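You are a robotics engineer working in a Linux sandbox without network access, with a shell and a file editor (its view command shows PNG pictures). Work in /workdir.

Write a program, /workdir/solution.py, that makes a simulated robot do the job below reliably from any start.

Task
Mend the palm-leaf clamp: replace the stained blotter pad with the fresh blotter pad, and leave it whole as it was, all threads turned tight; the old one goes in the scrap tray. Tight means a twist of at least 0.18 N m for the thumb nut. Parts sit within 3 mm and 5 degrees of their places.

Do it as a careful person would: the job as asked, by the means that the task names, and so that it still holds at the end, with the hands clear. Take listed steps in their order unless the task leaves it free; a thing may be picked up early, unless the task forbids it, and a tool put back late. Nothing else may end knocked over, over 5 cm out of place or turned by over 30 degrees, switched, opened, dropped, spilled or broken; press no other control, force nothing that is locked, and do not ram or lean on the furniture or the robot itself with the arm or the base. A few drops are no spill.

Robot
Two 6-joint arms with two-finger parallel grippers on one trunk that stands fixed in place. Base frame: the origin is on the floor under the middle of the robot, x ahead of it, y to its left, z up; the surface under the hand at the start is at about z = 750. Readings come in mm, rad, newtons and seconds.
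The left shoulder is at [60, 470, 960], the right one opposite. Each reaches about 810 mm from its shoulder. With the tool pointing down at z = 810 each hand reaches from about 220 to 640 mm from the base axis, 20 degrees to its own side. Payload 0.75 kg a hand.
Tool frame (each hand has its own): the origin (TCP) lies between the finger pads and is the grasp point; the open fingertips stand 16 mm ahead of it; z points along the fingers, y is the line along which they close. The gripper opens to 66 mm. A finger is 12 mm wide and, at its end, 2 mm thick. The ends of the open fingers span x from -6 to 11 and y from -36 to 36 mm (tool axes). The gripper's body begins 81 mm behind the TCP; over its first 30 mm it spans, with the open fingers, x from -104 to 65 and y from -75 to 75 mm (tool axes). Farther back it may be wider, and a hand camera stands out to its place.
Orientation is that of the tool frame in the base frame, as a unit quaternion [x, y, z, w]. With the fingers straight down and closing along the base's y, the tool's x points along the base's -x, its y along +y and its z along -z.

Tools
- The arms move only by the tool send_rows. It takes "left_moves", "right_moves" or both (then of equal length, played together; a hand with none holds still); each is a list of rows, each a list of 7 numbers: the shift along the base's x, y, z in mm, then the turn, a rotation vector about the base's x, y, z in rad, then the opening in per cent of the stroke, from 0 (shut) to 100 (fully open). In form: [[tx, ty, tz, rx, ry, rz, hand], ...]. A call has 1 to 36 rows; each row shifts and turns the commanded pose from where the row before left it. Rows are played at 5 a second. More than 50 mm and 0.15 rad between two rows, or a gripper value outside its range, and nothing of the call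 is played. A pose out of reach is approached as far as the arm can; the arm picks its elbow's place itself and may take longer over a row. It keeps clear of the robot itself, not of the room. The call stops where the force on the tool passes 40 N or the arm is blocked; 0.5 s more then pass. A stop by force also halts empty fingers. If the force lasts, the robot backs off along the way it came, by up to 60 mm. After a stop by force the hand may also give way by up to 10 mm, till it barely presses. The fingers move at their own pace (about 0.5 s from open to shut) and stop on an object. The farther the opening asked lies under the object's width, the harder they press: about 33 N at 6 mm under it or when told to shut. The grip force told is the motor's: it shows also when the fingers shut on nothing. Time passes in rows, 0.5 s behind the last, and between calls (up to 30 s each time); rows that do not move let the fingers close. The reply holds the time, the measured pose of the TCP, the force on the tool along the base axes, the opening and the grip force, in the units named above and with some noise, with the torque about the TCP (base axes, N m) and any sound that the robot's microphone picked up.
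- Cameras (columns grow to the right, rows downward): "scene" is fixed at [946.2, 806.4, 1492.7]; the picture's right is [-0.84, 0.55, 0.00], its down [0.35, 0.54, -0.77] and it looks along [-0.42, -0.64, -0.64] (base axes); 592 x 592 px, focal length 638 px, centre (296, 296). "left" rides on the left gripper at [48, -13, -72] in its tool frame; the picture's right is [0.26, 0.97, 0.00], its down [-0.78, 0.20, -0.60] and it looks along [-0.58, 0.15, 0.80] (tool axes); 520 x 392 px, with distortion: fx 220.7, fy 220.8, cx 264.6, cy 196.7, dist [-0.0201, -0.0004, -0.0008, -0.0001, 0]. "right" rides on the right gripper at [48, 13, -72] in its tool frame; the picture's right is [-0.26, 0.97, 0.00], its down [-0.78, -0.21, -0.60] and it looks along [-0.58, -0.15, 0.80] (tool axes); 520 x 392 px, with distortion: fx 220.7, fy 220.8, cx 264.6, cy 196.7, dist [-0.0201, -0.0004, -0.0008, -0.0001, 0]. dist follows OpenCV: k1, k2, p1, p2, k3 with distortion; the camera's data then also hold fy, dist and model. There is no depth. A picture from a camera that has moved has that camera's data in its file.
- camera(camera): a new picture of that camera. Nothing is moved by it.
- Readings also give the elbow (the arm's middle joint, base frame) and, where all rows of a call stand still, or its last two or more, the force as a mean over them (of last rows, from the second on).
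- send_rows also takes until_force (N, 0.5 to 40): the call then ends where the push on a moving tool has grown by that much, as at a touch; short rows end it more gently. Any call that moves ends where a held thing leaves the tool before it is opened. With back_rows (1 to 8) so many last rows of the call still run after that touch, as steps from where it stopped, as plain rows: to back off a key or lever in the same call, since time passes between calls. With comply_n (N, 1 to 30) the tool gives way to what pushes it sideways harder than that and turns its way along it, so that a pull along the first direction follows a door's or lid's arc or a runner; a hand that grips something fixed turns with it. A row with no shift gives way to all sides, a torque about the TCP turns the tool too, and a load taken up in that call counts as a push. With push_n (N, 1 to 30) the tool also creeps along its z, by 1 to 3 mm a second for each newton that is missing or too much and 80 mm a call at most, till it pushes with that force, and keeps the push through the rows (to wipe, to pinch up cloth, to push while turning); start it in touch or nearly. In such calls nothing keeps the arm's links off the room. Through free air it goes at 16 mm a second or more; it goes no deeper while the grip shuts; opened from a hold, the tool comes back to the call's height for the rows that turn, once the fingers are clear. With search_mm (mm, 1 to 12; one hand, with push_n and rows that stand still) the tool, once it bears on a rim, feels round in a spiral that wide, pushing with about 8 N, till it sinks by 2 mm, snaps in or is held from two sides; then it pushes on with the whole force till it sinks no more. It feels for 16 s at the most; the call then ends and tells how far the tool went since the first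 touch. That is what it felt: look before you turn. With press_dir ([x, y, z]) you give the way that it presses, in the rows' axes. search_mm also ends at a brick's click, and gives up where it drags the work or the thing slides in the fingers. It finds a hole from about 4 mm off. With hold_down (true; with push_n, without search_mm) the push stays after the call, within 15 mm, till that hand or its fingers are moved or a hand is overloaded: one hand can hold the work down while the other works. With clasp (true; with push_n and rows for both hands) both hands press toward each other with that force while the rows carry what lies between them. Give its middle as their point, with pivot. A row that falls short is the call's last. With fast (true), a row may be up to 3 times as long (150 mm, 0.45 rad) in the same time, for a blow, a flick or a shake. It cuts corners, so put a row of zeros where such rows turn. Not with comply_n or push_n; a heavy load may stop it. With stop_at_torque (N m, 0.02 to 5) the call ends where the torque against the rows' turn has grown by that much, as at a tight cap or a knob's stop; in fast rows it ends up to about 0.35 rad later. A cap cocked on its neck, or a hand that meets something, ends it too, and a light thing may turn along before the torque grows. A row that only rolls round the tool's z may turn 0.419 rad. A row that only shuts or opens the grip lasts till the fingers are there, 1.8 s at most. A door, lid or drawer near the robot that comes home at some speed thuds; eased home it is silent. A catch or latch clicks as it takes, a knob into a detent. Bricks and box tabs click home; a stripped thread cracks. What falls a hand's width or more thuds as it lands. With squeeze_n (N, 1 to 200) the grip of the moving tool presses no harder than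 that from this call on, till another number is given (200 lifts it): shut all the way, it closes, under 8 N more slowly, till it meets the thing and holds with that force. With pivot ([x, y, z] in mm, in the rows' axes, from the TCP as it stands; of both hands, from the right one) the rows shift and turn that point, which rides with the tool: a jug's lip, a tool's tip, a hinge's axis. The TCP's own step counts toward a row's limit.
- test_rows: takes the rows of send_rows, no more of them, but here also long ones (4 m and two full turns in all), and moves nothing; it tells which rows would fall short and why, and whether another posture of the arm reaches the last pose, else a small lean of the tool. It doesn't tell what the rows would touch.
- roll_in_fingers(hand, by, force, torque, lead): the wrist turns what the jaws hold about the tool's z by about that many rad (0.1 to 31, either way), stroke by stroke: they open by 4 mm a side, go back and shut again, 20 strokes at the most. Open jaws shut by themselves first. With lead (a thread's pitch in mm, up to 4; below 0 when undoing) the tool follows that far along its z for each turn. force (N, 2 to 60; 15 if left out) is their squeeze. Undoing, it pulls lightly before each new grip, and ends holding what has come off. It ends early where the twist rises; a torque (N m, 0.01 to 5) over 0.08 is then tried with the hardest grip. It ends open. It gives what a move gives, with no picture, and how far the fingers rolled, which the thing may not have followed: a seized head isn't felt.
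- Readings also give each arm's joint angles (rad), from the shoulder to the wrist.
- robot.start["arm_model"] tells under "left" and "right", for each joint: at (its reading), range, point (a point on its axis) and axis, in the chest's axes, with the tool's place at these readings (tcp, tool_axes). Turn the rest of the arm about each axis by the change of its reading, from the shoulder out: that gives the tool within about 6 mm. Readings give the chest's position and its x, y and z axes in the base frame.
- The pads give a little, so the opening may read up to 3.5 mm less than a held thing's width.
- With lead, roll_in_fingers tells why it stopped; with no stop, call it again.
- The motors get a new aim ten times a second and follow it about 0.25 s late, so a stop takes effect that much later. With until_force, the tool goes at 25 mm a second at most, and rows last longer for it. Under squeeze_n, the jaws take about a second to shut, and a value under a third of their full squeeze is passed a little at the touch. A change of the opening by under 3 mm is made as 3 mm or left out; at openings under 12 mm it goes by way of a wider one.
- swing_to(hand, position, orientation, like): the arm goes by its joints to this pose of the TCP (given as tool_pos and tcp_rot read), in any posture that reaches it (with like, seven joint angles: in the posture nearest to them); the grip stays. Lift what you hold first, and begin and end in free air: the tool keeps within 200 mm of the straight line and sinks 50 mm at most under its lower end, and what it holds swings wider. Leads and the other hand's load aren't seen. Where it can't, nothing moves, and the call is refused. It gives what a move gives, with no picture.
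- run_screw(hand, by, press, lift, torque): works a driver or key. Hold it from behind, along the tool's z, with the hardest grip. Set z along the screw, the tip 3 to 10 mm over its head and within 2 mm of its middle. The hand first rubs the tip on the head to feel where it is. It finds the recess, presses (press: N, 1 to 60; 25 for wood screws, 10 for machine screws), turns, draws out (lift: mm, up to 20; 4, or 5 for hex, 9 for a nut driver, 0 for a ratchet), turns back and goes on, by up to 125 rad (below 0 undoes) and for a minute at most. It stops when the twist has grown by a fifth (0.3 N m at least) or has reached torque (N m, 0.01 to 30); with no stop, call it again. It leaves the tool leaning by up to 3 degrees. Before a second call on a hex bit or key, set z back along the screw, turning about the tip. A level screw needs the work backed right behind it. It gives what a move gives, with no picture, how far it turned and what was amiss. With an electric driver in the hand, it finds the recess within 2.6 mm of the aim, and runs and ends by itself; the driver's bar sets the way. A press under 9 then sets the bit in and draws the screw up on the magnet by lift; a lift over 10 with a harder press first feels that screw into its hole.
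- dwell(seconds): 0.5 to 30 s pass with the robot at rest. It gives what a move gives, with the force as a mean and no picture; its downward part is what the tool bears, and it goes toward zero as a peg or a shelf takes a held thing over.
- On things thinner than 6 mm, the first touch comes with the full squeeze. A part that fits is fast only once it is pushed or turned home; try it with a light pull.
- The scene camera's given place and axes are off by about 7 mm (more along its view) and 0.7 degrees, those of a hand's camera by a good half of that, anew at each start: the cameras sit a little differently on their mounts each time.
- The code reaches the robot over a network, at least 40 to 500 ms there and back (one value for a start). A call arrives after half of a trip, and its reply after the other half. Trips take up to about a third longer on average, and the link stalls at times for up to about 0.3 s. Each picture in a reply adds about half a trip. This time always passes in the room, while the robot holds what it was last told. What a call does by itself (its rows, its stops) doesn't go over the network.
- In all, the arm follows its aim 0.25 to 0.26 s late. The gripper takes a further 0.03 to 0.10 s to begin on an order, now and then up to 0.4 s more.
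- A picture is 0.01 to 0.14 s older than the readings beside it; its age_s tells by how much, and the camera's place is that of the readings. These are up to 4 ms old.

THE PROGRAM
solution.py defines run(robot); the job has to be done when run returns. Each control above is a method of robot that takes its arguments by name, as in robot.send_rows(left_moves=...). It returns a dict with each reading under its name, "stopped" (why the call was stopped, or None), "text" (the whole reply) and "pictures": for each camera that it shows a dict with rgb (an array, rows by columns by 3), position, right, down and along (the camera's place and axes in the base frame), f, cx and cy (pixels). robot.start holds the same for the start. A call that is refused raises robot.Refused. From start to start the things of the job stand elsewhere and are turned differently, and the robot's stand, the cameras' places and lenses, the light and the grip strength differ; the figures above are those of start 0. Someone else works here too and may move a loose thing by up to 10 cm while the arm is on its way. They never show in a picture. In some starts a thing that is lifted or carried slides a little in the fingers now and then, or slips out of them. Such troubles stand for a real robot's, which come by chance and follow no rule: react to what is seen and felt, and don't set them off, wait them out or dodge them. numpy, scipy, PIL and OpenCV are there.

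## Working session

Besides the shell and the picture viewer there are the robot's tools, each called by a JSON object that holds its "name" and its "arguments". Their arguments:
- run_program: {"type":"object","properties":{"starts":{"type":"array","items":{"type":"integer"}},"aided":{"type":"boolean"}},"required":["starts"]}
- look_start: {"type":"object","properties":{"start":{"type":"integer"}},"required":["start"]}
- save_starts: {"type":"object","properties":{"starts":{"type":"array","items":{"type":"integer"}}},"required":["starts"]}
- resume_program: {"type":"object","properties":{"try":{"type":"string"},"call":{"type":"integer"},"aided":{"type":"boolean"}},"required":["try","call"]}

Start 0 reads:
t: 0.0
left_tool_pos: [374.2, 183.1, 992.2]
left_tcp_rot: [0.002, 1.0, 0.004, -0.006]
left_ft_force: [0.2, 0.8, 0.4]
left_moment: [-0.01, -0.03, 0.0]
left_finger_gap: 66.0
left_grip_force: 0.1
left_joint angles: [0.738, 0.25, 0.0, 1.47, 0.002, 1.438, 0.733]
left_elbow: [157.2, 381.0, 1235.9]
right_tool_pos: [310.3, -168.7, 1071.4]
right_tcp_rot: [-0.002, 1.0, -0.006, -0.004]
right_ft_force: [-0.9, 0.2, 0.4]
right_moment: [0.02, 0.0, -0.01]
right_finger_gap: 66.0
right_grip_force: 0.1
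right_joint angles: [0.878, 0.122, 0.0, 1.381, 0.0, 1.655, 0.873]
right_elbow: [121.1, -397.0, 1251.0]
chest position: [-0.1, -0.1, 959.9]
chest axes: [[1.0, -0.0002, 0.0], [0.0002, 1.0, 0.0], [0.0, 0.0, 1.0]]
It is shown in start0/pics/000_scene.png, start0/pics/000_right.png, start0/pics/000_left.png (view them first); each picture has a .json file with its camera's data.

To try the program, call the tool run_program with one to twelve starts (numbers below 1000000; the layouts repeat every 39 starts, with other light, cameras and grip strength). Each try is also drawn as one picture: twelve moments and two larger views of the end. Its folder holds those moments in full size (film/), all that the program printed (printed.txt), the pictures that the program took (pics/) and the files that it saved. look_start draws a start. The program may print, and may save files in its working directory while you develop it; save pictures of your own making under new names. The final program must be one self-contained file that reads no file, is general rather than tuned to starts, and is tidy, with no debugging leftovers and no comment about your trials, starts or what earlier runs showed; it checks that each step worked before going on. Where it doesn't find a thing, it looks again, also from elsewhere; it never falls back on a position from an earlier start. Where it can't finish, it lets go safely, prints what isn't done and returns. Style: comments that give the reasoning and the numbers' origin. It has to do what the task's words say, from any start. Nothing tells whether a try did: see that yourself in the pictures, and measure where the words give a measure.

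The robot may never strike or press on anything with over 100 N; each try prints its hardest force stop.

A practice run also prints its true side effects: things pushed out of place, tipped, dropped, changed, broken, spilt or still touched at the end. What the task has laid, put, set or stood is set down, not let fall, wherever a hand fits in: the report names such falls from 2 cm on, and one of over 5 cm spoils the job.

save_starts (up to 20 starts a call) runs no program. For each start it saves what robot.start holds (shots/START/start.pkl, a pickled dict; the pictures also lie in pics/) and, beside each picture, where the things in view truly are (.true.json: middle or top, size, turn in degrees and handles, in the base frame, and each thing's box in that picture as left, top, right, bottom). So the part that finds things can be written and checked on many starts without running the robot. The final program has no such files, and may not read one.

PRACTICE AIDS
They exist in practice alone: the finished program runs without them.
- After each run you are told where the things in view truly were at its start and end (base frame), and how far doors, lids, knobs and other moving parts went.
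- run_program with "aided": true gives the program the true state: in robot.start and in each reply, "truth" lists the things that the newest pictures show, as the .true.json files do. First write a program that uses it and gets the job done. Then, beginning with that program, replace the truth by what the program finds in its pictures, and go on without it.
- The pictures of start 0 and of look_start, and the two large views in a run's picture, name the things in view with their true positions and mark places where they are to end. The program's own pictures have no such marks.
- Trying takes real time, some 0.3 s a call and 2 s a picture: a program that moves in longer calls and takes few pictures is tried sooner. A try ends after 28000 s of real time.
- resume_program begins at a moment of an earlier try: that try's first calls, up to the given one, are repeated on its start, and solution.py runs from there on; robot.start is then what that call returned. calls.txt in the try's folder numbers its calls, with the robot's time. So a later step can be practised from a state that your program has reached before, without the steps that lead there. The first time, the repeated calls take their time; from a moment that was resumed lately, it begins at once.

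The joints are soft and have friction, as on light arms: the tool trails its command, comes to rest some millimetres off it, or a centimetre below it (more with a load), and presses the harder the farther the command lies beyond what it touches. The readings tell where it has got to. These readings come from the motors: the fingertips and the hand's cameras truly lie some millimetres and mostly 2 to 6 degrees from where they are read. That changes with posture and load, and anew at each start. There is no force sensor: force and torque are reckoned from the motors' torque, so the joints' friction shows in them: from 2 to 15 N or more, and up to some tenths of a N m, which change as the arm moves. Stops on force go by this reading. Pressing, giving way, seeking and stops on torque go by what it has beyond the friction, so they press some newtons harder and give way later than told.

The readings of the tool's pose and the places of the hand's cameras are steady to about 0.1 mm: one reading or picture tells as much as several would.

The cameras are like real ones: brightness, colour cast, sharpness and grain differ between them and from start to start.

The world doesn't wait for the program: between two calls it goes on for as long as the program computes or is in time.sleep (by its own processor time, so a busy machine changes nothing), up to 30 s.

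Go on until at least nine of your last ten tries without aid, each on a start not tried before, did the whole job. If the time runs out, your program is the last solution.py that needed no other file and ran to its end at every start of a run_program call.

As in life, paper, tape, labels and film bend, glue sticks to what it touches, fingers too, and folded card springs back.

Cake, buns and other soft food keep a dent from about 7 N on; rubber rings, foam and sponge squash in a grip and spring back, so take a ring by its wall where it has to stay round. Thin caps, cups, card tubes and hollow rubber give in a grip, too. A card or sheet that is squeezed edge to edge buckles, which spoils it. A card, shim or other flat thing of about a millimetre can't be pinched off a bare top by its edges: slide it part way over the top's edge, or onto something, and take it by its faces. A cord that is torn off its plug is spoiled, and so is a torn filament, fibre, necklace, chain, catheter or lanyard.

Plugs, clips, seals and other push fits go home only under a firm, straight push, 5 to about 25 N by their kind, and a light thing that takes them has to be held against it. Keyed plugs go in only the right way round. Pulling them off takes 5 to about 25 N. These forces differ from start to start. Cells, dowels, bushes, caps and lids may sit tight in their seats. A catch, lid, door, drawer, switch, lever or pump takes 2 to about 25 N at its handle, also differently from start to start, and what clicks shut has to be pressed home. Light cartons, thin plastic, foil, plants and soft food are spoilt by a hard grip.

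```bash
cd /workdir; ls -laR . | head -50; cat start0/pics/*.json; nproc; free -g; python -V; pip list 2>/dev/null
```

```text
.:
total 16
drwxr-xr-x  4 agent agent 4096 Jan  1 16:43 .
drwxr-xr-x 22 root  root  4096 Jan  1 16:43 ..
drwxr-xr-x  2 agent agent 4096 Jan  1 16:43 pics
drwxr-xr-x  3 agent agent 4096 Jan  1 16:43 start0

./pics:
total 8
drwxr-xr-x 2 agent agent 4096 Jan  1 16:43 .
drwxr-xr-x 4 agent agent 4096 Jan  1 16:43 ..

./start0:
total 12
drwxr-xr-x 3 agent agent 4096 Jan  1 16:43 .
drwxr-xr-x 4 agent agent 4096 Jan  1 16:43 ..
drwxr-xr-x 2 agent agent 4096 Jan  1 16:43 pics

./start0/pics:
total 1140
drwxr-xr-x 2 agent agent   4096 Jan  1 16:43 .
drwxr-xr-x 3 agent agent   4096 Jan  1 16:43 ..
-rw-r--r-- 1 agent agent    276 Jan  1  1970 000_left.json
-rw-r--r-- 1 agent agent 300597 Jan  1  1970 000_left.png
-rw-r--r-- 1 agent agent    278 Jan  1  1970 000_right.json
-rw-r--r-- 1 agent agent 301602 Jan  1  1970 000_right.png
-rw-r--r-- 1 agent agent    196 Jan  1  1970 000_scene.json
-rw-r--r-- 1 agent agent 537526 Jan  1  1970 000_scene.png
{"position": [326.7, 170.2, 1064.2], "right": [-0.2508, 0.9679, 0.0126], "down": [0.7829, 0.1951, 0.5908], "along": [0.5694, 0.158, -0.8068], "f": 220.7, "cx": 264.6, "cy": 196.7, "fy": 220.8, "dist": [-0.0201, -0.0004, -0.0008, -0.0001, 0], "model": "radial", "age_s": 0.099}{"position": [262.4, -156.2, 1144.3], "right": [0.253, 0.9673, -0.0123], "down": [0.7807, -0.1966, 0.5932], "along": [0.5715, -0.1597, -0.805], "f": 220.7, "cx": 264.6, "cy": 196.7, "fy": 220.8, "dist": [-0.0201, -0.0004, -0.0008, -0.0001, 0], "model": "radial", "age_s": 0.088}{"position": [946.2, 806.4, 1492.7], "right": [-0.8359, 0.5489, 0.0], "down": [0.3514, 0.5351, -0.7682], "along": [-0.4217, -0.6421, -0.6402], "f": 637.7, "cx": 296.0, "cy":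 296.0, "age_s": 0.092}2
               total        used        free      shared  buff/cache   available
Mem:               3           0           3           0           0           3
Swap:              0           0           0
Python 3.13.15
```

View /workdir/start0/pics/000_scene.png

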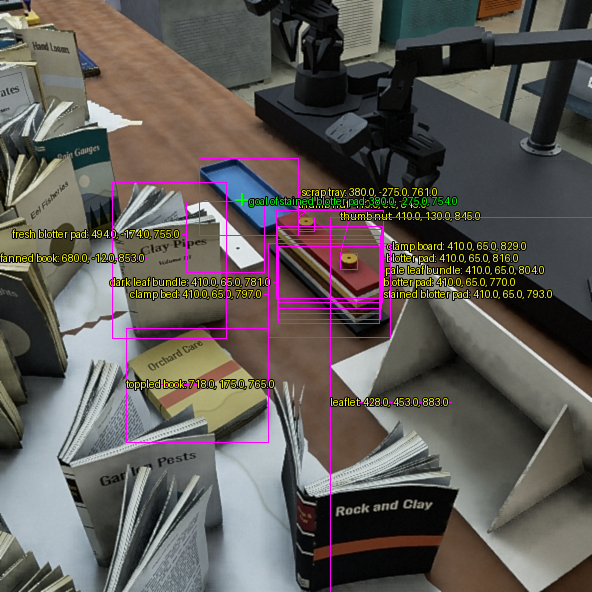

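View /workdir/start0/pics/000_right.png

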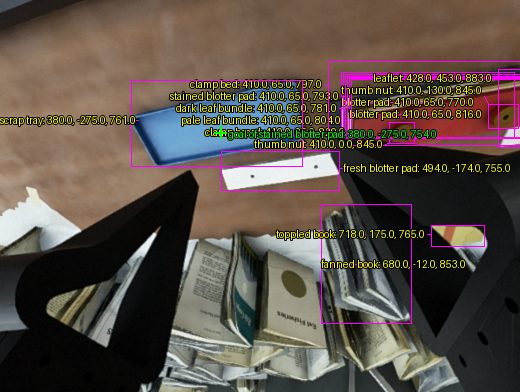

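View /workdir/start0/pics/000_left.png

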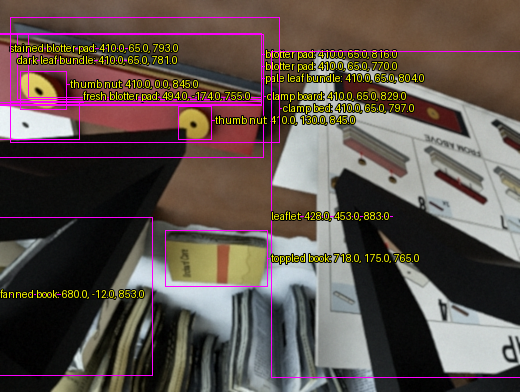

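{"name": "save_starts", "arguments": {"starts": [0,1,2,3,4,5,6,7,8,9,10,11,12,13,14,15,16,17,18,19]}}

```text
shots/0: start.pkl, pics/000_scene.true.json, pics/000_right.true.json, pics/000_left.true.json
shots/1: start.pkl, pics/000_scene.true.json, pics/000_right.true.json, pics/000_left.true.json
shots/2: start.pkl, pics/000_scene.true.json, pics/000_right.true.json, pics/000_left.true.json
shots/3: start.pkl, pics/000_scene.true.json, pics/000_right.true.json, pics/000_left.true.json
shots/4: start.pkl, pics/000_scene.true.json, pics/000_right.true.json, pics/000_left.true.json
shots/5: start.pkl, pics/000_scene.true.json, pics/000_right.true.json, pics/000_left.true.json
shots/6: start.pkl, pics/000_scene.true.json, pics/000_right.true.json, pics/000_left.true.json
shots/7: start.pkl, pics/000_scene.true.json, pics/000_right.true.json, pics/000_left.true.json
shots/8: start.pkl, pics/000_scene.true.json, pics/000_right.true.json, pics/000_left.true.json
shots/9: start.pkl, pics/000_scene.true.json, pics/000_right.true.json, pics/000_left.true.json
shots/10: start.pkl, pics/000_scene.true.json, pics/000_right.true.json, pics/000_left.true.json
shots/11: start.pkl, pics/000_scene.true.json, pics/000_right.true.json, pics/000_left.true.json
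shots/12: start.pkl, pics/000_scene.true.json, pics/000_right.true.json, pics/000_left.true.json
shots/13: start.pkl, pics/000_scene.true.json, pics/000_right.true.json, pics/000_left.true.json
shots/14: start.pkl, pics/000_scene.true.json, pics/000_right.true.json, pics/000_left.true.json
shots/15: start.pkl, pics/000_scene.true.json, pics/000_right.true.json, pics/000_left.true.json
shots/16: start.pkl, pics/000_scene.true.json, pics/000_right.true.json, pics/000_left.true.json
shots/17: start.pkl, pics/000_scene.true.json, pics/000_right.true.json, pics/000_left.true.json
shots/18: start.pkl, pics/000_scene.true.json, pics/000_right.true.json, pics/000_left.true.json
shots/19: start.pkl, pics/000_scene.true.json, pics/000_right.true.json, pics/000_left.true.json
```

{"name": "save_starts", "arguments": {"starts": [20,21,22,23,24,25,26,27,28,29,30,31,32,33,34,35,36,37,38]}}

```text
shots/20: start.pkl, pics/000_scene.true.json, pics/000_right.true.json, pics/000_left.true.json
shots/21: start.pkl, pics/000_scene.true.json, pics/000_right.true.json, pics/000_left.true.json
shots/22: start.pkl, pics/000_scene.true.json, pics/000_right.true.json, pics/000_left.true.json
shots/23: start.pkl, pics/000_scene.true.json, pics/000_right.true.json, pics/000_left.true.json
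shots/24: start.pkl, pics/000_scene.true.json, pics/000_right.true.json, pics/000_left.true.json
shots/25: start.pkl, pics/000_scene.true.json, pics/000_right.true.json, pics/000_left.true.json
shots/26: start.pkl, pics/000_scene.true.json, pics/000_right.true.json, pics/000_left.true.json
shots/27: start.pkl, pics/000_scene.true.json, pics/000_right.true.json, pics/000_left.true.json
shots/28: start.pkl, pics/000_scene.true.json, pics/000_right.true.json, pics/000_left.true.json
shots/29: start.pkl, pics/000_scene.true.json, pics/000_right.true.json, pics/000_left.true.json
shots/30: start.pkl, pics/000_scene.true.json, pics/000_right.true.json, pics/000_left.true.json
shots/31: start.pkl, pics/000_scene.true.json, pics/000_right.true.json, pics/000_left.true.json
shots/32: start.pkl, pics/000_scene.true.json, pics/000_right.true.json, pics/000_left.true.json
shots/33: start.pkl, pics/000_scene.true.json, pics/000_right.true.json, pics/000_left.true.json
shots/34: start.pkl, pics/000_scene.true.json, pics/000_right.true.json, pics/000_left.true.json
shots/35: start.pkl, pics/000_scene.true.json, pics/000_right.true.json, pics/000_left.true.json
shots/36: start.pkl, pics/000_scene.true.json, pics/000_right.true.json, pics/000_left.true.json
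shots/37: start.pkl, pics/000_scene.true.json, pics/000_right.true.json, pics/000_left.true.json
shots/38: start.pkl, pics/000_scene.true.json, pics/000_right.true.json, pics/000_left.true.json
```

```bash
cd /workdir; ls -R shots/0; cat shots/0/pics/000_scene.true.json; echo; python -c "
import pickle
d=pickle.load(open('shots/0/start.pkl','rb'))
for k,v in d.items():
    if k=='pictures':
        for c,p in v.items(): print(c,{a:(b if a!='rgb' else b.shape) for a,b in p.items()})
    else: print(k,':',v)
"
```

```text
shots/0:
pics
start.pkl

shots/0/pics:
000_left.json
000_left.png
000_left.true.json
000_right.json
000_right.png
000_right.true.json
000_scene.json
000_scene.png
000_scene.true.json
{"time_s": 0.0, "things": [{"name": "blotter pad", "centre": [410.0, 65.0, 770.0], "size": [250.0, 50.0, 10.0], "yaw": -90.0, "tilt": 0, "foot_top_z": [765.0, 775.0], "box": [278, 246, 379, 323]}, {"name": "dark leaf bundle", "centre": [410.0, 65.0, 781.0], "size": [250.0, 50.0, 13.0], "yaw": -90.0, "tilt": 0, "foot_top_z": [775.0, 788.0], "box": [277, 239, 380, 319]}, {"name": "fresh blotter pad", "centre": [494.0, -174.0, 755.0], "size": [250.0, 50.0, 10.0], "yaw": -91.0, "tilt": 0, "foot_top_z": [750.0, 760.0], "box": [186, 201, 264, 272]}, {"name": "pale leaf bundle", "centre": [410.0, 65.0, 804.0], "size": [250.0, 50.0, 13.0], "yaw": -90.0, "tilt": 0, "foot_top_z": [798.0, 811.0], "box": [277, 229, 381, 308]}, {"name": "blotter pad", "centre": [410.0, 65.0, 816.0], "size": [250.0, 50.0, 10.0], "yaw": -90.0, "tilt": 0, "foot_top_z": [811.0, 821.0], "box": [277, 226, 382, 302]}, {"name": "clamp board", "centre": [410.0, 65.0, 829.0], "size": [250.0, 54.0, 16.0], "yaw": -90.0, "tilt": 0, "foot_top_z": [821.0, 837.0], "box": [276, 210, 383, 298]}, {"name": "thumb nut", "centre":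 [410.0, 130.0, 845.0], "size": [28.0, 28.0, 16.0], "yaw": -90.0, "tilt": 0, "foot_top_z": [837.0, 853.0], "box": [340, 253, 357, 269]}, {"name": "thumb nut", "centre": [410.0, 0.0, 845.0], "size": [28.0, 28.0, 16.0], "yaw": -90.0, "tilt": 0, "foot_top_z": [837.0, 853.0], "box": [298, 217, 314, 231]}, {"name": "stained blotter pad", "centre": [410.0, 65.0, 793.0], "size": [250.0, 50.0, 10.0], "yaw": -90.0, "tilt": 0, "foot_top_z": [788.0, 798.0], "box": [277, 235, 380, 313]}, {"name": "scrap", "top": [380.0, -275.0, 754.0], "size": [284.0, 94.0], "yaw": -90.0}, {"name": "clamp bed", "centre": [410.0, 65.0, 797.0], "size": [290.0, 70.0, 93.0], "yaw": -90.0, "tilt": 0, "foot_top_z": [750.0, 843.0], "box": [268, 243, 390, 337]}, {"name": "leaflet", "centre": [428.0, 453.0, 883.0], "size": [420.0, 193.0, 265.0], "yaw": -91.0, "tilt": 0, "foot_top_z": [750.0, 1015.0], "box": [330, 217, 592, 592]}, {"name": "scrap tray", "centre": [380.0, -275.0, 761.0], "size": [290.0, 100.0, 22.0], "yaw": -90.0, "tilt": 0, "foot_top_z": [750.0, 772.0], "box": [199, 158, 298, 235]}, {"name": "fanned book", "centre": [680.0, -12.0, 853.0], "size": [192.0, 142.0, 206.0], "yaw": -71.0, "tilt": 0, "foot_top_z": [750.0, 956.0], "box": [112, 182, 226, 338]}, {"name": "toppled book", "centre": [718.0, 175.0, 765.0], "size": [135.0, 195.0, 30.0], "yaw": -174.0, "tilt": 0, "foot_top_z": [750.0, 780.0], "box": [126, 328, 268, 442]}]}
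stopped : None
text : t: 0.0
left_tool_pos: [374.2, 183.1, 992.2]
left_tcp_rot: [0.002, 1.0, 0.004, -0.006]
left_ft_force: [0.2, 0.8, 0.4]
left_moment: [-0.01, -0.03, 0.0]
left_finger_gap: 66.0
left_grip_force: 0.1
left_joint angles: [0.738, 0.25, 0.0, 1.47, 0.002, 1.438, 0.733]
left_elbow: [157.2, 381.0, 1235.9]
right_tool_pos: [310.3, -168.7, 1071.4]
right_tcp_rot: [-0.002, 1.0, -0.006, -0.004]
right_ft_force: [-0.9, 0.2, 0.4]
right_moment: [0.02, 0.0, -0.01]
right_finger_gap: 66.0
right_grip_force: 0.1
right_joint angles: [0.878, 0.122, 0.0, 1.381, 0.0, 1.655, 0.873]
right_elbow: [121.1, -397.0, 1251.0]
chest position: [-0.1, -0.1, 959.9]
chest axes: [[1.0, -0.0002, 0.0], [0.0002, 1.0, 0.0], [0.0, 0.0, 1.0]]
t : 0.0
left_tool_pos : [374.2, 183.1, 992.2]
left_tcp_rot : [0.002, 1.0, 0.004, -0.006]
left_ft_force : [0.2, 0.8, 0.4]
left_moment : [-0.01, -0.03, 0.0]
left_finger_gap : 66.0
left_grip_force : 0.1
left_joint angles : [0.738, 0.25, 0.0, 1.47, 0.002, 1.438, 0.733]
left_elbow : [157.2, 381.0, 1235.9]
right_tool_pos : [310.3, -168.7, 1071.4]
right_tcp_rot : [-0.002, 1.0, -0.006, -0.004]
right_ft_force : [-0.9, 0.2, 0.4]
right_moment : [0.02, 0.0, -0.01]
right_finger_gap : 66.0
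right_grip_force : 0.1
right_joint angles : [0.878, 0.122, 0.0, 1.381, 0.0, 1.655, 0.873]
right_elbow : [121.1, -397.0, 1251.0]
chest position : [-0.1, -0.1, 959.9]
chest axes : [[1.0, -0.0002, 0.0], [0.0002, 1.0, 0.0], [0.0, 0.0, 1.0]]
scene {'position': array([ 946.2,  806.4, 1492.7]), 'right': array([-0.8359,  0.5489,  0.    ]), 'down': array([ 0.3514,  0.5351, -0.7682]), 'along': array([-0.4217, -0.6421, -0.6402]), 'f': 637.7, 'cx': 296.0, 'cy': 296.0, 'age_s': 0.092, 'rgb': (592, 592, 3)}
right {'position': array([ 262.4, -156.2, 1144.3]), 'right': array([ 0.253 ,  0.9673, -0.0123]), 'down': array([ 0.7807, -0.1966,  0.5932]), 'along': array([ 0.5715, -0.1597, -0.805 ]), 'f': 220.7, 'cx': 264.6, 'cy': 196.7, 'fy': 220.8, 'dist': array([-0.0201, -0.0004, -0.0008, -0.0001,  0.    ]), 'model': 'radial', 'age_s': 0.088, 'rgb': (392, 520, 3)}
left {'position': array([ 326.7,  170.2, 1064.2]), 'right': array([-0.2508,  0.9679,  0.0126]), 'down': array([0.7829, 0.1951, 0.5908]), 'along': array([ 0.5694,  0.158 , -0.8068]), 'f': 220.7, 'cx': 264.6, 'cy': 196.7, 'fy': 220.8, 'dist': array([-0.0201, -0.0004, -0.0008, -0.0001,  0.    ]), 'model': 'radial', 'age_s': 0.099, 'rgb': (392, 520, 3)}
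arm_model : {'left': {'at': [0.73897, 0.24941, 0.00017, 1.46904, 0.00157, 1.43885, 0.73374], 'range': [[-3.05433, 3.05433], [-1.81514, 1.22173], [0.0, 0.0], [0.03491, 3.10669], [-3.05433, 3.05433], [-1.8326, 2.19911], [-3.05433, 3.05433]], 'point': [[60.0, 470.0, -48.0], [60.0, 470.0, 0.0], [60.0, 470.0, 0.0], [157.4, 381.3, 276.0], [303.6, 248.0, 246.6], [376.7, 181.4, 231.9], [375.4, 182.4, 127.2]], 'axis': [[0.0, 0.0, -1.0], [0.6735, 0.7392, 0.0], [0.0, 0.0, 0.0], [0.6735, 0.7392, 0.0], [-0.7312, 0.6662, 0.1471], [0.6733, 0.7393, -0.0015], [0.0126, -0.0094, 0.9999]], 'slides': [False, False, False, False, False, False, False], 'tcp': [374.3, 183.3, 32.2], 'tool_axes': [[-0.9999, 0.0041, 0.0118], [0.0042, 0.9999, 0.0094], [-0.0118, 0.0094, -0.9999]]}, 'right': {'at': [0.87773, 0.1213, 0.0, 1.38056, -0.00017, 1.65457, 0.87301], 'range': [[-3.05433, 3.05433], [-1.81514, 1.22173], [0.0, 0.0], [0.03491, 3.10669], [-3.05433, 3.05433], [-1.8326, 2.19911], [-3.05433, 3.05433]], 'point': [[60.0, -470.0, -48.1], [60.0, -470.0, 0.0], [60.0, -470.0, 0.0], [121.0, -396.6, 290.6], [248.4, -243.1, 304.3], [312.2, -166.3, 311.2], [311.2, -167.6, 206.5]], 'axis': [[0.0, 0.0, 1.0], [-0.7693, 0.6388, 0.0], [0.0, 0.0, 0.0], [-0.7693, 0.6388, 0.0], [0.6373, 0.7675, 0.0688], [-0.7693, 0.6389, -0.0002], [-0.0094, -0.0117, -0.9999]], 'slides': [False, False, False, False, False, False, False], 'tcp': [310.4, -168.7, 111.5], 'tool_axes': [[-1.0, -0.0038, 0.0087], [-0.0039, 0.9999, -0.0117], [-0.0086, -0.0117, -0.9999]]}}
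```

```bash
cd /workdir; mkdir -p v; python -c "
import pickle,cv2,numpy as np
d=pickle.load(open('shots/0/start.pkl','rb'))
p=d['pictures']
a=p['scene']['rgb'][130:370,160:420]
cv2.imwrite('v/a.png',cv2.resize(a[...,::-1],None,fx=4,fy=4,interpolation=cv2.INTER_CUBIC))
cv2.imwrite('v/b.png',cv2.resize(p['left']['rgb'][...,::-1],None,fx=2.5,fy=2.5,interpolation=cv2.INTER_CUBIC))
"
python - <<'E'
import json,pickle
for s in range(39):
    T={}
    L=[]
    for c in ['scene','left','right']:
        for t in json.load(open(f'/workdir/shots/{s}/pics/000_{c}.true.json'))['things']:
            k=(t['name'],tuple(t.get('centre',t.get('top'))))
            T[k]=t
    d=pickle.load(open(f'/workdir/shots/{s}/start.pkl','rb'))
    g=lambda n:[ (t.get('centre'),t['yaw']) for k,t in T.items() if k[0]==n]
    stack=sorted([(t['centre'][2],t['name'][:4],t['size'][2]) for k,t in T.items() if any(w in k[0] for w in ['blotter','bundle','board']) and 'fresh' not in k[0]])
    print(s,'bed',g('clamp bed'),'fresh',g('fresh blotter pad'),'tray',g('scrap tray'),'leaflet',g('leaflet'))
    print('    ',' '.join(f'{n}{z:.0f}' for z,n,h in stack), 'cam',d['pictures']['scene']['position'], d['chest position'])
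E
```

```text
0 bed [([410.0, 65.0, 797.0], -90.0)] fresh [([494.0, -174.0, 755.0], -91.0)] tray [([380.0, -275.0, 761.0], -90.0)] leaflet [([428.0, 453.0, 883.0], -91.0)]
     blot770 dark781 stai793 pale804 blot816 clam829 cam [ 946.2  806.4 1492.7] [-0.1, -0.1, 959.9]
1 bed [([460.0, 115.0, 797.0], -90.0)] fresh [([580.0, -292.0, 755.0], 85.0)] tray [([430.0, -225.0, 761.0], -90.0)] leaflet [([468.0, 501.0, 883.0], -96.0)]
     blot770 dark781 stai793 pale804 blot816 clam829 cam [1172.3 -832.  1693.6] [-0.0, 0.2, 960.2]
2 bed [([510.0, 115.0, 797.0], -90.0)] fresh [([583.0, -257.0, 755.0], -87.0)] tray [([480.0, -225.0, 761.0], -90.0)] leaflet [([521.0, 508.0, 883.0], -95.0)]
     blot770 dark781 stai793 pale804 blot816 clam829 cam [2414.6 2101.1 2024.3] [0.1, 0.0, 959.8]
3 bed [([460.0, 115.0, 797.0], -90.0)] fresh [([546.0, -194.0, 755.0], -90.0)] tray [([430.0, -225.0, 761.0], -90.0)] leaflet []
     blot770 dark781 stai793 pale804 blot816 clam829 cam [1150.7  713.4 1965.5] [-0.1, -0.0, 960.0]
4 bed [([410.0, 115.0, 797.0], -90.0)] fresh [([512.0, -165.0, 755.0], -85.0)] tray [([380.0, -225.0, 761.0], -90.0)] leaflet [([411.0, 511.0, 883.0], -86.0)]
     blot770 dark781 stai793 pale804 blot816 clam829 cam [-241.8 -590.8 1264.3] [0.1, -0.1, 960.0]
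5 bed [([410.0, 65.0, 797.0], -90.0)] fresh [([530.0, -248.0, 755.0], 91.0)] tray [([380.0, -275.0, 761.0], -90.0)] leaflet [([405.0, 469.0, 883.0], -89.0)]
     blot770 dark781 stai793 pale804 blot816 clam829 cam [1094.   706.4 2034.2] [0.1, 0.0, 960.1]
6 bed [([410.0, 65.0, 797.0], -90.0)] fresh [([533.0, -253.0, 755.0], 94.0)] tray [([380.0, -275.0, 761.0], -90.0)] leaflet [([437.0, 473.0, 883.0], -90.0)]
     blot770 dark781 stai793 pale804 blot816 clam829 cam [-138.7  895.  1316.6] [0.0, -0.1, 960.0]
7 bed [([410.0, 65.0, 797.0], -90.0)] fresh [([534.0, -279.0, 755.0], -95.0)] tray [([380.0, -275.0, 761.0], -90.0)] leaflet [([442.0, 463.0, 883.0], -95.0)]
     blot770 dark781 stai793 pale804 blot816 clam829 cam [1209.3 -719.4 1802.4] [-0.0, -0.1, 960.2]
8 bed [([410.0, 65.0, 797.0], -90.0)] fresh [([520.0, -218.0, 755.0], 95.0)] tray [([380.0, -275.0, 761.0], -90.0)] leaflet [([426.0, 461.0, 883.0], -84.0)]
     blot770 dark781 stai793 pale804 blot816 clam829 cam [ -662.2 -1805.5  1589.7] [-0.1, 0.0, 959.9]
9 bed [([510.0, 115.0, 797.0], -90.0)] fresh [([604.0, -166.0, 755.0], -93.0)] tray [([480.0, -225.0, 761.0], -90.0)] leaflet [([541.0, 491.0, 883.0], -90.0)]
     blot770 dark781 stai793 pale804 blot816 clam829 cam [-234.6 -553.4 1184. ] [0.1, 0.1, 959.9]
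10 bed [([410.0, 115.0, 797.0], -90.0)] fresh [([508.0, -231.0, 755.0], -78.0)] tray [([380.0, -225.0, 761.0], -90.0)] leaflet [([408.0, 509.0, 883.0], -99.0)]
     blot770 dark781 stai793 pale804 blot816 clam829 cam [ 895.5  120.5 1852.3] [-0.2, 0.1, 960.1]
11 bed [([510.0, 165.0, 797.0], -90.0)] fresh [([614.0, -194.0, 755.0], -84.0)] tray [([480.0, -175.0, 761.0], -90.0)] leaflet [([523.0, 545.0, 883.0], -92.0)]
     blot770 dark781 stai793 pale804 blot816 clam829 cam [1075.7  694.3 1744.3] [-0.0, -0.1, 960.0]
12 bed [([410.0, 15.0, 797.0], -90.0)] fresh [([525.0, -303.0, 755.0], -93.0)] tray [([380.0, -325.0, 761.0], -90.0)] leaflet [([428.0, 412.0, 883.0], -94.0)]
     blot770 dark781 stai793 pale804 blot816 clam829 cam [1144.8  758.6 1902.6] [0.1, -0.1, 960.2]
13 bed [([410.0, 65.0, 797.0], -90.0)] fresh [([486.0, -309.0, 755.0], 97.0)] tray [([380.0, -275.0, 761.0], -90.0)] leaflet [([436.0, 460.0, 883.0], -85.0)]
     blot770 dark781 stai793 pale804 blot816 clam829 cam [-231.4 -751.4 1161.4] [0.3, -0.1, 960.0]
14 bed [([460.0, 65.0, 797.0], -90.0)] fresh [([547.0, -206.0, 755.0], -93.0)] tray [([430.0, -275.0, 761.0], -90.0)] leaflet []
     blot770 dark781 stai793 pale804 blot816 clam829 cam [ -22.9  548.4 1722.8] [-0.0, -0.0, 960.0]
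15 bed [([410.0, 65.0, 797.0], -90.0)] fresh [([503.0, -228.0, 755.0], -78.0)] tray [([380.0, -275.0, 761.0], -90.0)] leaflet []
     blot770 dark781 stai793 pale804 blot816 clam829 cam [-1146.6 -1495.2  1493.8] [-0.0, 0.1, 960.0]
16 bed [([410.0, 15.0, 797.0], -90.0)] fresh [([527.0, -382.0, 755.0], -93.0)] tray [([394.0, -337.0, 761.0], 89.0)] leaflet [([426.0, 403.0, 883.0], -94.0)]
     blot770 dark781 stai793 pale804 blot816 clam829 cam [1030.3 -799.8 1276.7] [-0.0, 0.0, 960.1]
17 bed [([410.0, 15.0, 797.0], -90.0)] fresh [([535.0, -329.0, 755.0], -90.0)] tray [([380.0, -325.0, 761.0], -90.0)] leaflet [([442.0, 389.0, 883.0], -88.0)]
     blot770 dark781 stai793 pale804 blot816 clam829 cam [-196.5 -738.4 1297.7] [0.0, 0.1, 960.0]
18 bed [([460.0, 115.0, 797.0], -90.0)] fresh [([555.0, -329.0, 755.0], 73.0)] tray [([430.0, -225.0, 761.0], -90.0)] leaflet [([461.0, 500.0, 883.0], -84.0)]
     blot770 dark781 stai793 pale804 blot816 clam829 cam [-215.4 1340.2 1150.8] [-0.1, -0.0, 960.2]
19 bed [([510.0, 115.0, 797.0], -90.0)] fresh [([604.0, -120.0, 755.0], 98.0)] tray [([480.0, -225.0, 761.0], -90.0)] leaflet [([544.0, 512.0, 883.0], -89.0)]
     blot770 dark781 stai793 pale804 blot816 clam829 cam [ -16.   817.4 1525.1] [0.0, 0.2, 960.1]
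20 bed [([410.0, 115.0, 797.0], -90.0)] fresh [([527.0, -240.0, 755.0], -87.0)] tray [([380.0, -225.0, 761.0], -90.0)] leaflet []
     blot770 dark781 stai793 pale804 blot816 clam829 cam [-388.4 -887.6 1480.2] [0.1, -0.0, 959.9]
21 bed [([410.0, 65.0, 797.0], -90.0)] fresh [([506.0, -276.0, 755.0], -95.0)] tray [([380.0, -275.0, 761.0], -90.0)] leaflet [([418.0, 447.0, 883.0], -88.0)]
     blot770 dark781 stai793 pale804 blot816 clam829 cam [ -851.5 -1164.9  1262.7] [-0.0, -0.0, 960.1]
22 bed [([410.0, -35.0, 797.0], -90.0)] fresh [([544.0, -368.0, 755.0], -90.0)] tray [([380.0, -375.0, 761.0], -90.0)] leaflet [([425.0, 357.0, 883.0], -85.0)]
     blot770 dark781 stai793 pale804 blot816 clam829 cam [-123.1  -25.5 1504.4] [-0.0, -0.1, 960.0]
23 bed [([460.0, 115.0, 797.0], -90.0)] fresh [([579.0, -257.0, 755.0], -93.0)] tray [([430.0, -225.0, 761.0], -90.0)] leaflet []
     blot770 dark781 stai793 pale804 blot816 clam829 cam [1216.7 -789.9 1675.6] [-0.2, 0.0, 960.1]
24 bed [([460.0, 115.0, 797.0], -90.0)] fresh [([552.0, -230.0, 755.0], -91.0)] tray [([430.0, -225.0, 761.0], -90.0)] leaflet []
     blot770 dark781 stai793 pale804 blot816 clam829 cam [-244.   810.1 1950.4] [0.2, 0.0, 960.1]
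25 bed [([410.0, 115.0, 797.0], -90.0)] fresh [([528.0, -145.0, 755.0], 84.0)] tray [([380.0, -225.0, 761.0], -90.0)] leaflet [([410.0, 490.0, 883.0], -88.0)]
     blot770 dark781 stai793 pale804 blot816 clam829 cam [-235.4 -550.9 1344.6] [0.1, -0.0, 960.1]
26 bed [([460.0, 115.0, 797.0], -90.0)] fresh [([560.0, -329.0, 755.0], 94.0)] tray [([429.0, -192.0, 761.0], -91.0)] leaflet [([460.0, 505.0, 883.0], -83.0)]
     blot770 dark781 stai793 pale804 blot816 clam829 cam [-427.9  932.3 1725. ] [0.0, 0.1, 960.0]
27 bed [([410.0, 15.0, 797.0], -90.0)] fresh [([535.0, -145.0, 755.0], 87.0)] tray [([380.0, -325.0, 761.0], -90.0)] leaflet [([442.0, 415.0, 883.0], -88.0)]
     blot770 dark781 stai793 pale804 blot816 clam829 cam [-243.5 1157.2 1420.2] [-0.0, 0.1, 960.0]
28 bed [([410.0, 115.0, 797.0], -90.0)] fresh [([498.0, -272.0, 755.0], -103.0)] tray [([380.0, -225.0, 761.0], -90.0)] leaflet [([403.0, 507.0, 883.0], -91.0)]
     blot770 dark781 stai793 pale804 blot816 clam829 cam [1112.4 1049.3 1745.3] [0.1, -0.1, 959.9]
29 bed [([460.0, 165.0, 797.0], -90.0)] fresh [([560.0, -289.0, 755.0], 99.0)] tray [([430.0, -175.0, 761.0], -90.0)] leaflet [([462.0, 562.0, 883.0], -83.0)]
     blot770 dark781 stai793 pale804 blot816 clam829 cam [-446.8 1203.4 1350.6] [-0.0, -0.0, 960.0]
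30 bed [([410.0, 165.0, 797.0], -90.0)] fresh [([514.0, -31.0, 755.0], -82.0)] tray [([380.0, -175.0, 761.0], -90.0)] leaflet [([426.0, 552.0, 883.0], -83.0)]
     blot770 dark781 stai793 pale804 blot816 clam829 cam [-454.7 -792.2 1382.5] [-0.1, 0.2, 960.1]
31 bed [([460.0, 115.0, 797.0], -90.0)] fresh [([555.0, -171.0, 755.0], -89.0)] tray [([430.0, -225.0, 761.0], -90.0)] leaflet []
     blot770 dark781 stai793 pale804 blot816 clam829 cam [-284.2 -530.2 1248.5] [0.0, -0.0, 960.1]
32 bed [([410.0, 165.0, 797.0], -90.0)] fresh [([528.0, -183.0, 755.0], -88.0)] tray [([380.0, -175.0, 761.0], -90.0)] leaflet [([418.0, 553.0, 883.0], -81.0)]
     blot770 dark781 stai793 pale804 blot816 clam829 cam [-186.  -774.7 1750.5] [-0.1, 0.2, 960.1]
33 bed [([410.0, 65.0, 797.0], -90.0)] fresh [([525.0, -197.0, 755.0], 90.0)] tray [([380.0, -275.0, 761.0], -90.0)] leaflet [([417.0, 446.0, 883.0], -91.0)]
     blot770 dark781 stai793 pale804 blot816 clam829 cam [1077.7  856.2 1221.2] [0.1, -0.1, 960.0]
34 bed [([410.0, 15.0, 797.0], -90.0)] fresh [([498.0, -285.0, 755.0], -82.0)] tray [([380.0, -325.0, 761.0], -90.0)] leaflet [([442.0, 394.0, 883.0], -91.0)]
     blot770 dark781 stai793 pale804 blot816 clam829 cam [  39.8  950.1 1192.5] [0.1, -0.0, 959.9]
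35 bed [([460.0, 115.0, 797.0], -90.0)] fresh [([572.0, -256.0, 755.0], -83.0)] tray [([430.0, -225.0, 761.0], -90.0)] leaflet []
     blot770 dark781 stai793 pale804 blot816 clam829 cam [-248.4  822.1 1938.2] [0.1, -0.2, 959.8]
36 bed [([410.0, 65.0, 797.0], -90.0)] fresh [([531.0, -302.0, 755.0], -85.0)] tray [([380.0, -275.0, 761.0], -90.0)] leaflet [([445.0, 448.0, 883.0], -93.0)]
     blot770 dark781 stai793 pale804 blot816 clam829 cam [-386.5 -690.1 1820.7] [-0.1, -0.0, 959.9]
37 bed [([510.0, 115.0, 797.0], -90.0)] fresh [([638.0, -149.0, 755.0], -89.0)] tray [([480.0, -225.0, 761.0], -90.0)] leaflet [([531.0, 513.0, 883.0], -94.0)]
     blot770 dark781 stai793 pale804 blot816 clam829 cam [1213.6 1078.8 1878.1] [-0.2, -0.1, 960.0]
38 bed [([460.0, 65.0, 797.0], -90.0)] fresh [([567.0, -186.0, 755.0], 78.0)] tray [([430.0, -275.0, 761.0], -90.0)] leaflet []
     blot770 dark781 stai793 pale804 blot816 clam829 cam [ 998.9 -507.4 1577.7] [0.1, 0.2, 960.1]
```

View /workdir/v/a.png

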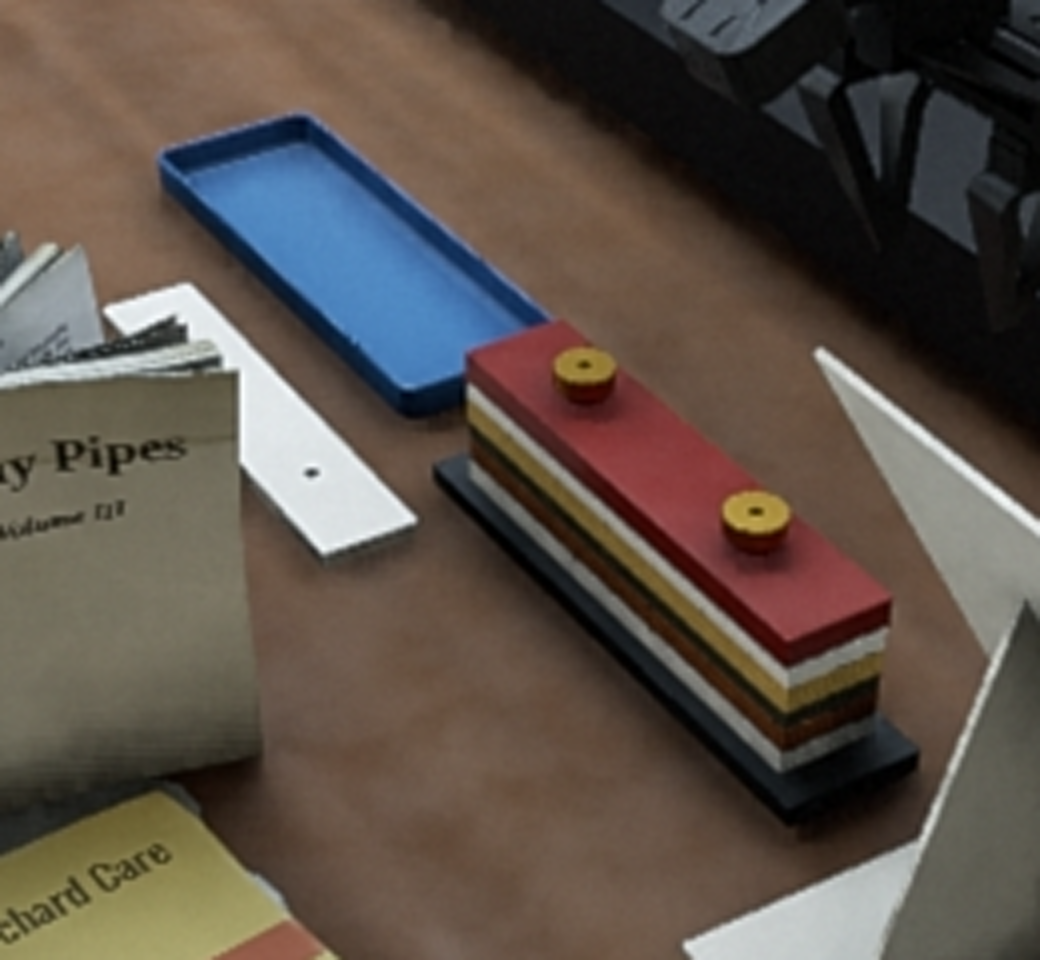

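View /workdir/v/b.png

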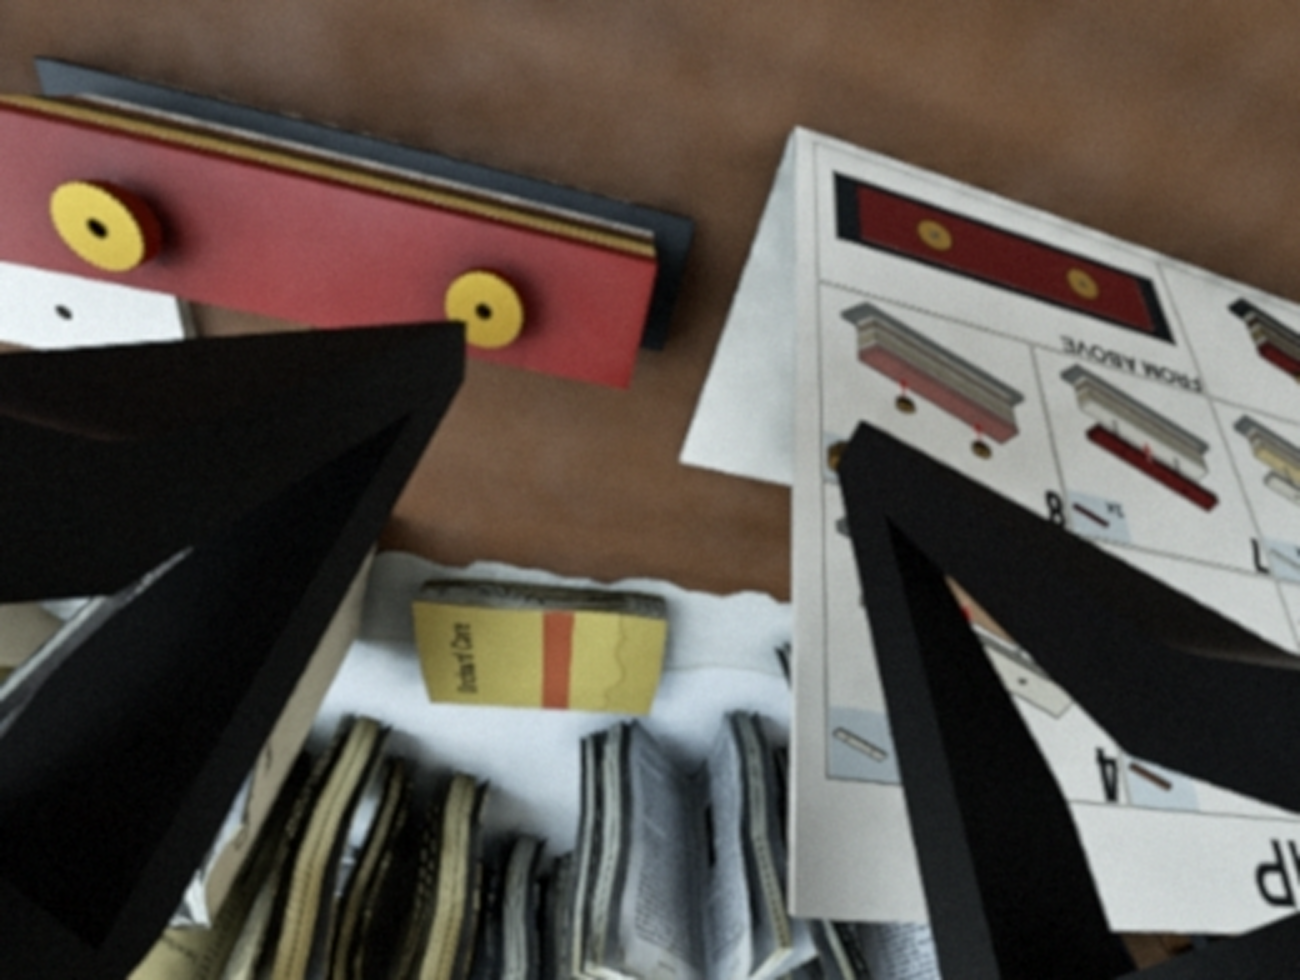

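```bash
cd /workdir; python - <<'E'
import pickle,cv2,numpy as np
for part in range(4):
    ims=[]
    for s in range(part*12,part*12+12):
        if s<39:
            p=pickle.load(open(f'shots/{s}/start.pkl','rb'))['pictures']
            im=cv2.resize(p['scene']['rgb'][...,::-1],(480,480),interpolation=cv2.INTER_AREA).copy()
            cv2.putText(im,str(s),(5,25),0,0.9,(0,255,255),2)
        else: im=np.zeros((480,480,3),np.uint8)
        ims.append(im)
    cv2.imwrite(f'v/m{part}.png',np.vstack([np.hstack(ims[i*4:i*4+4]) for i in range(3)]))
E
```

```text
(no output)
```

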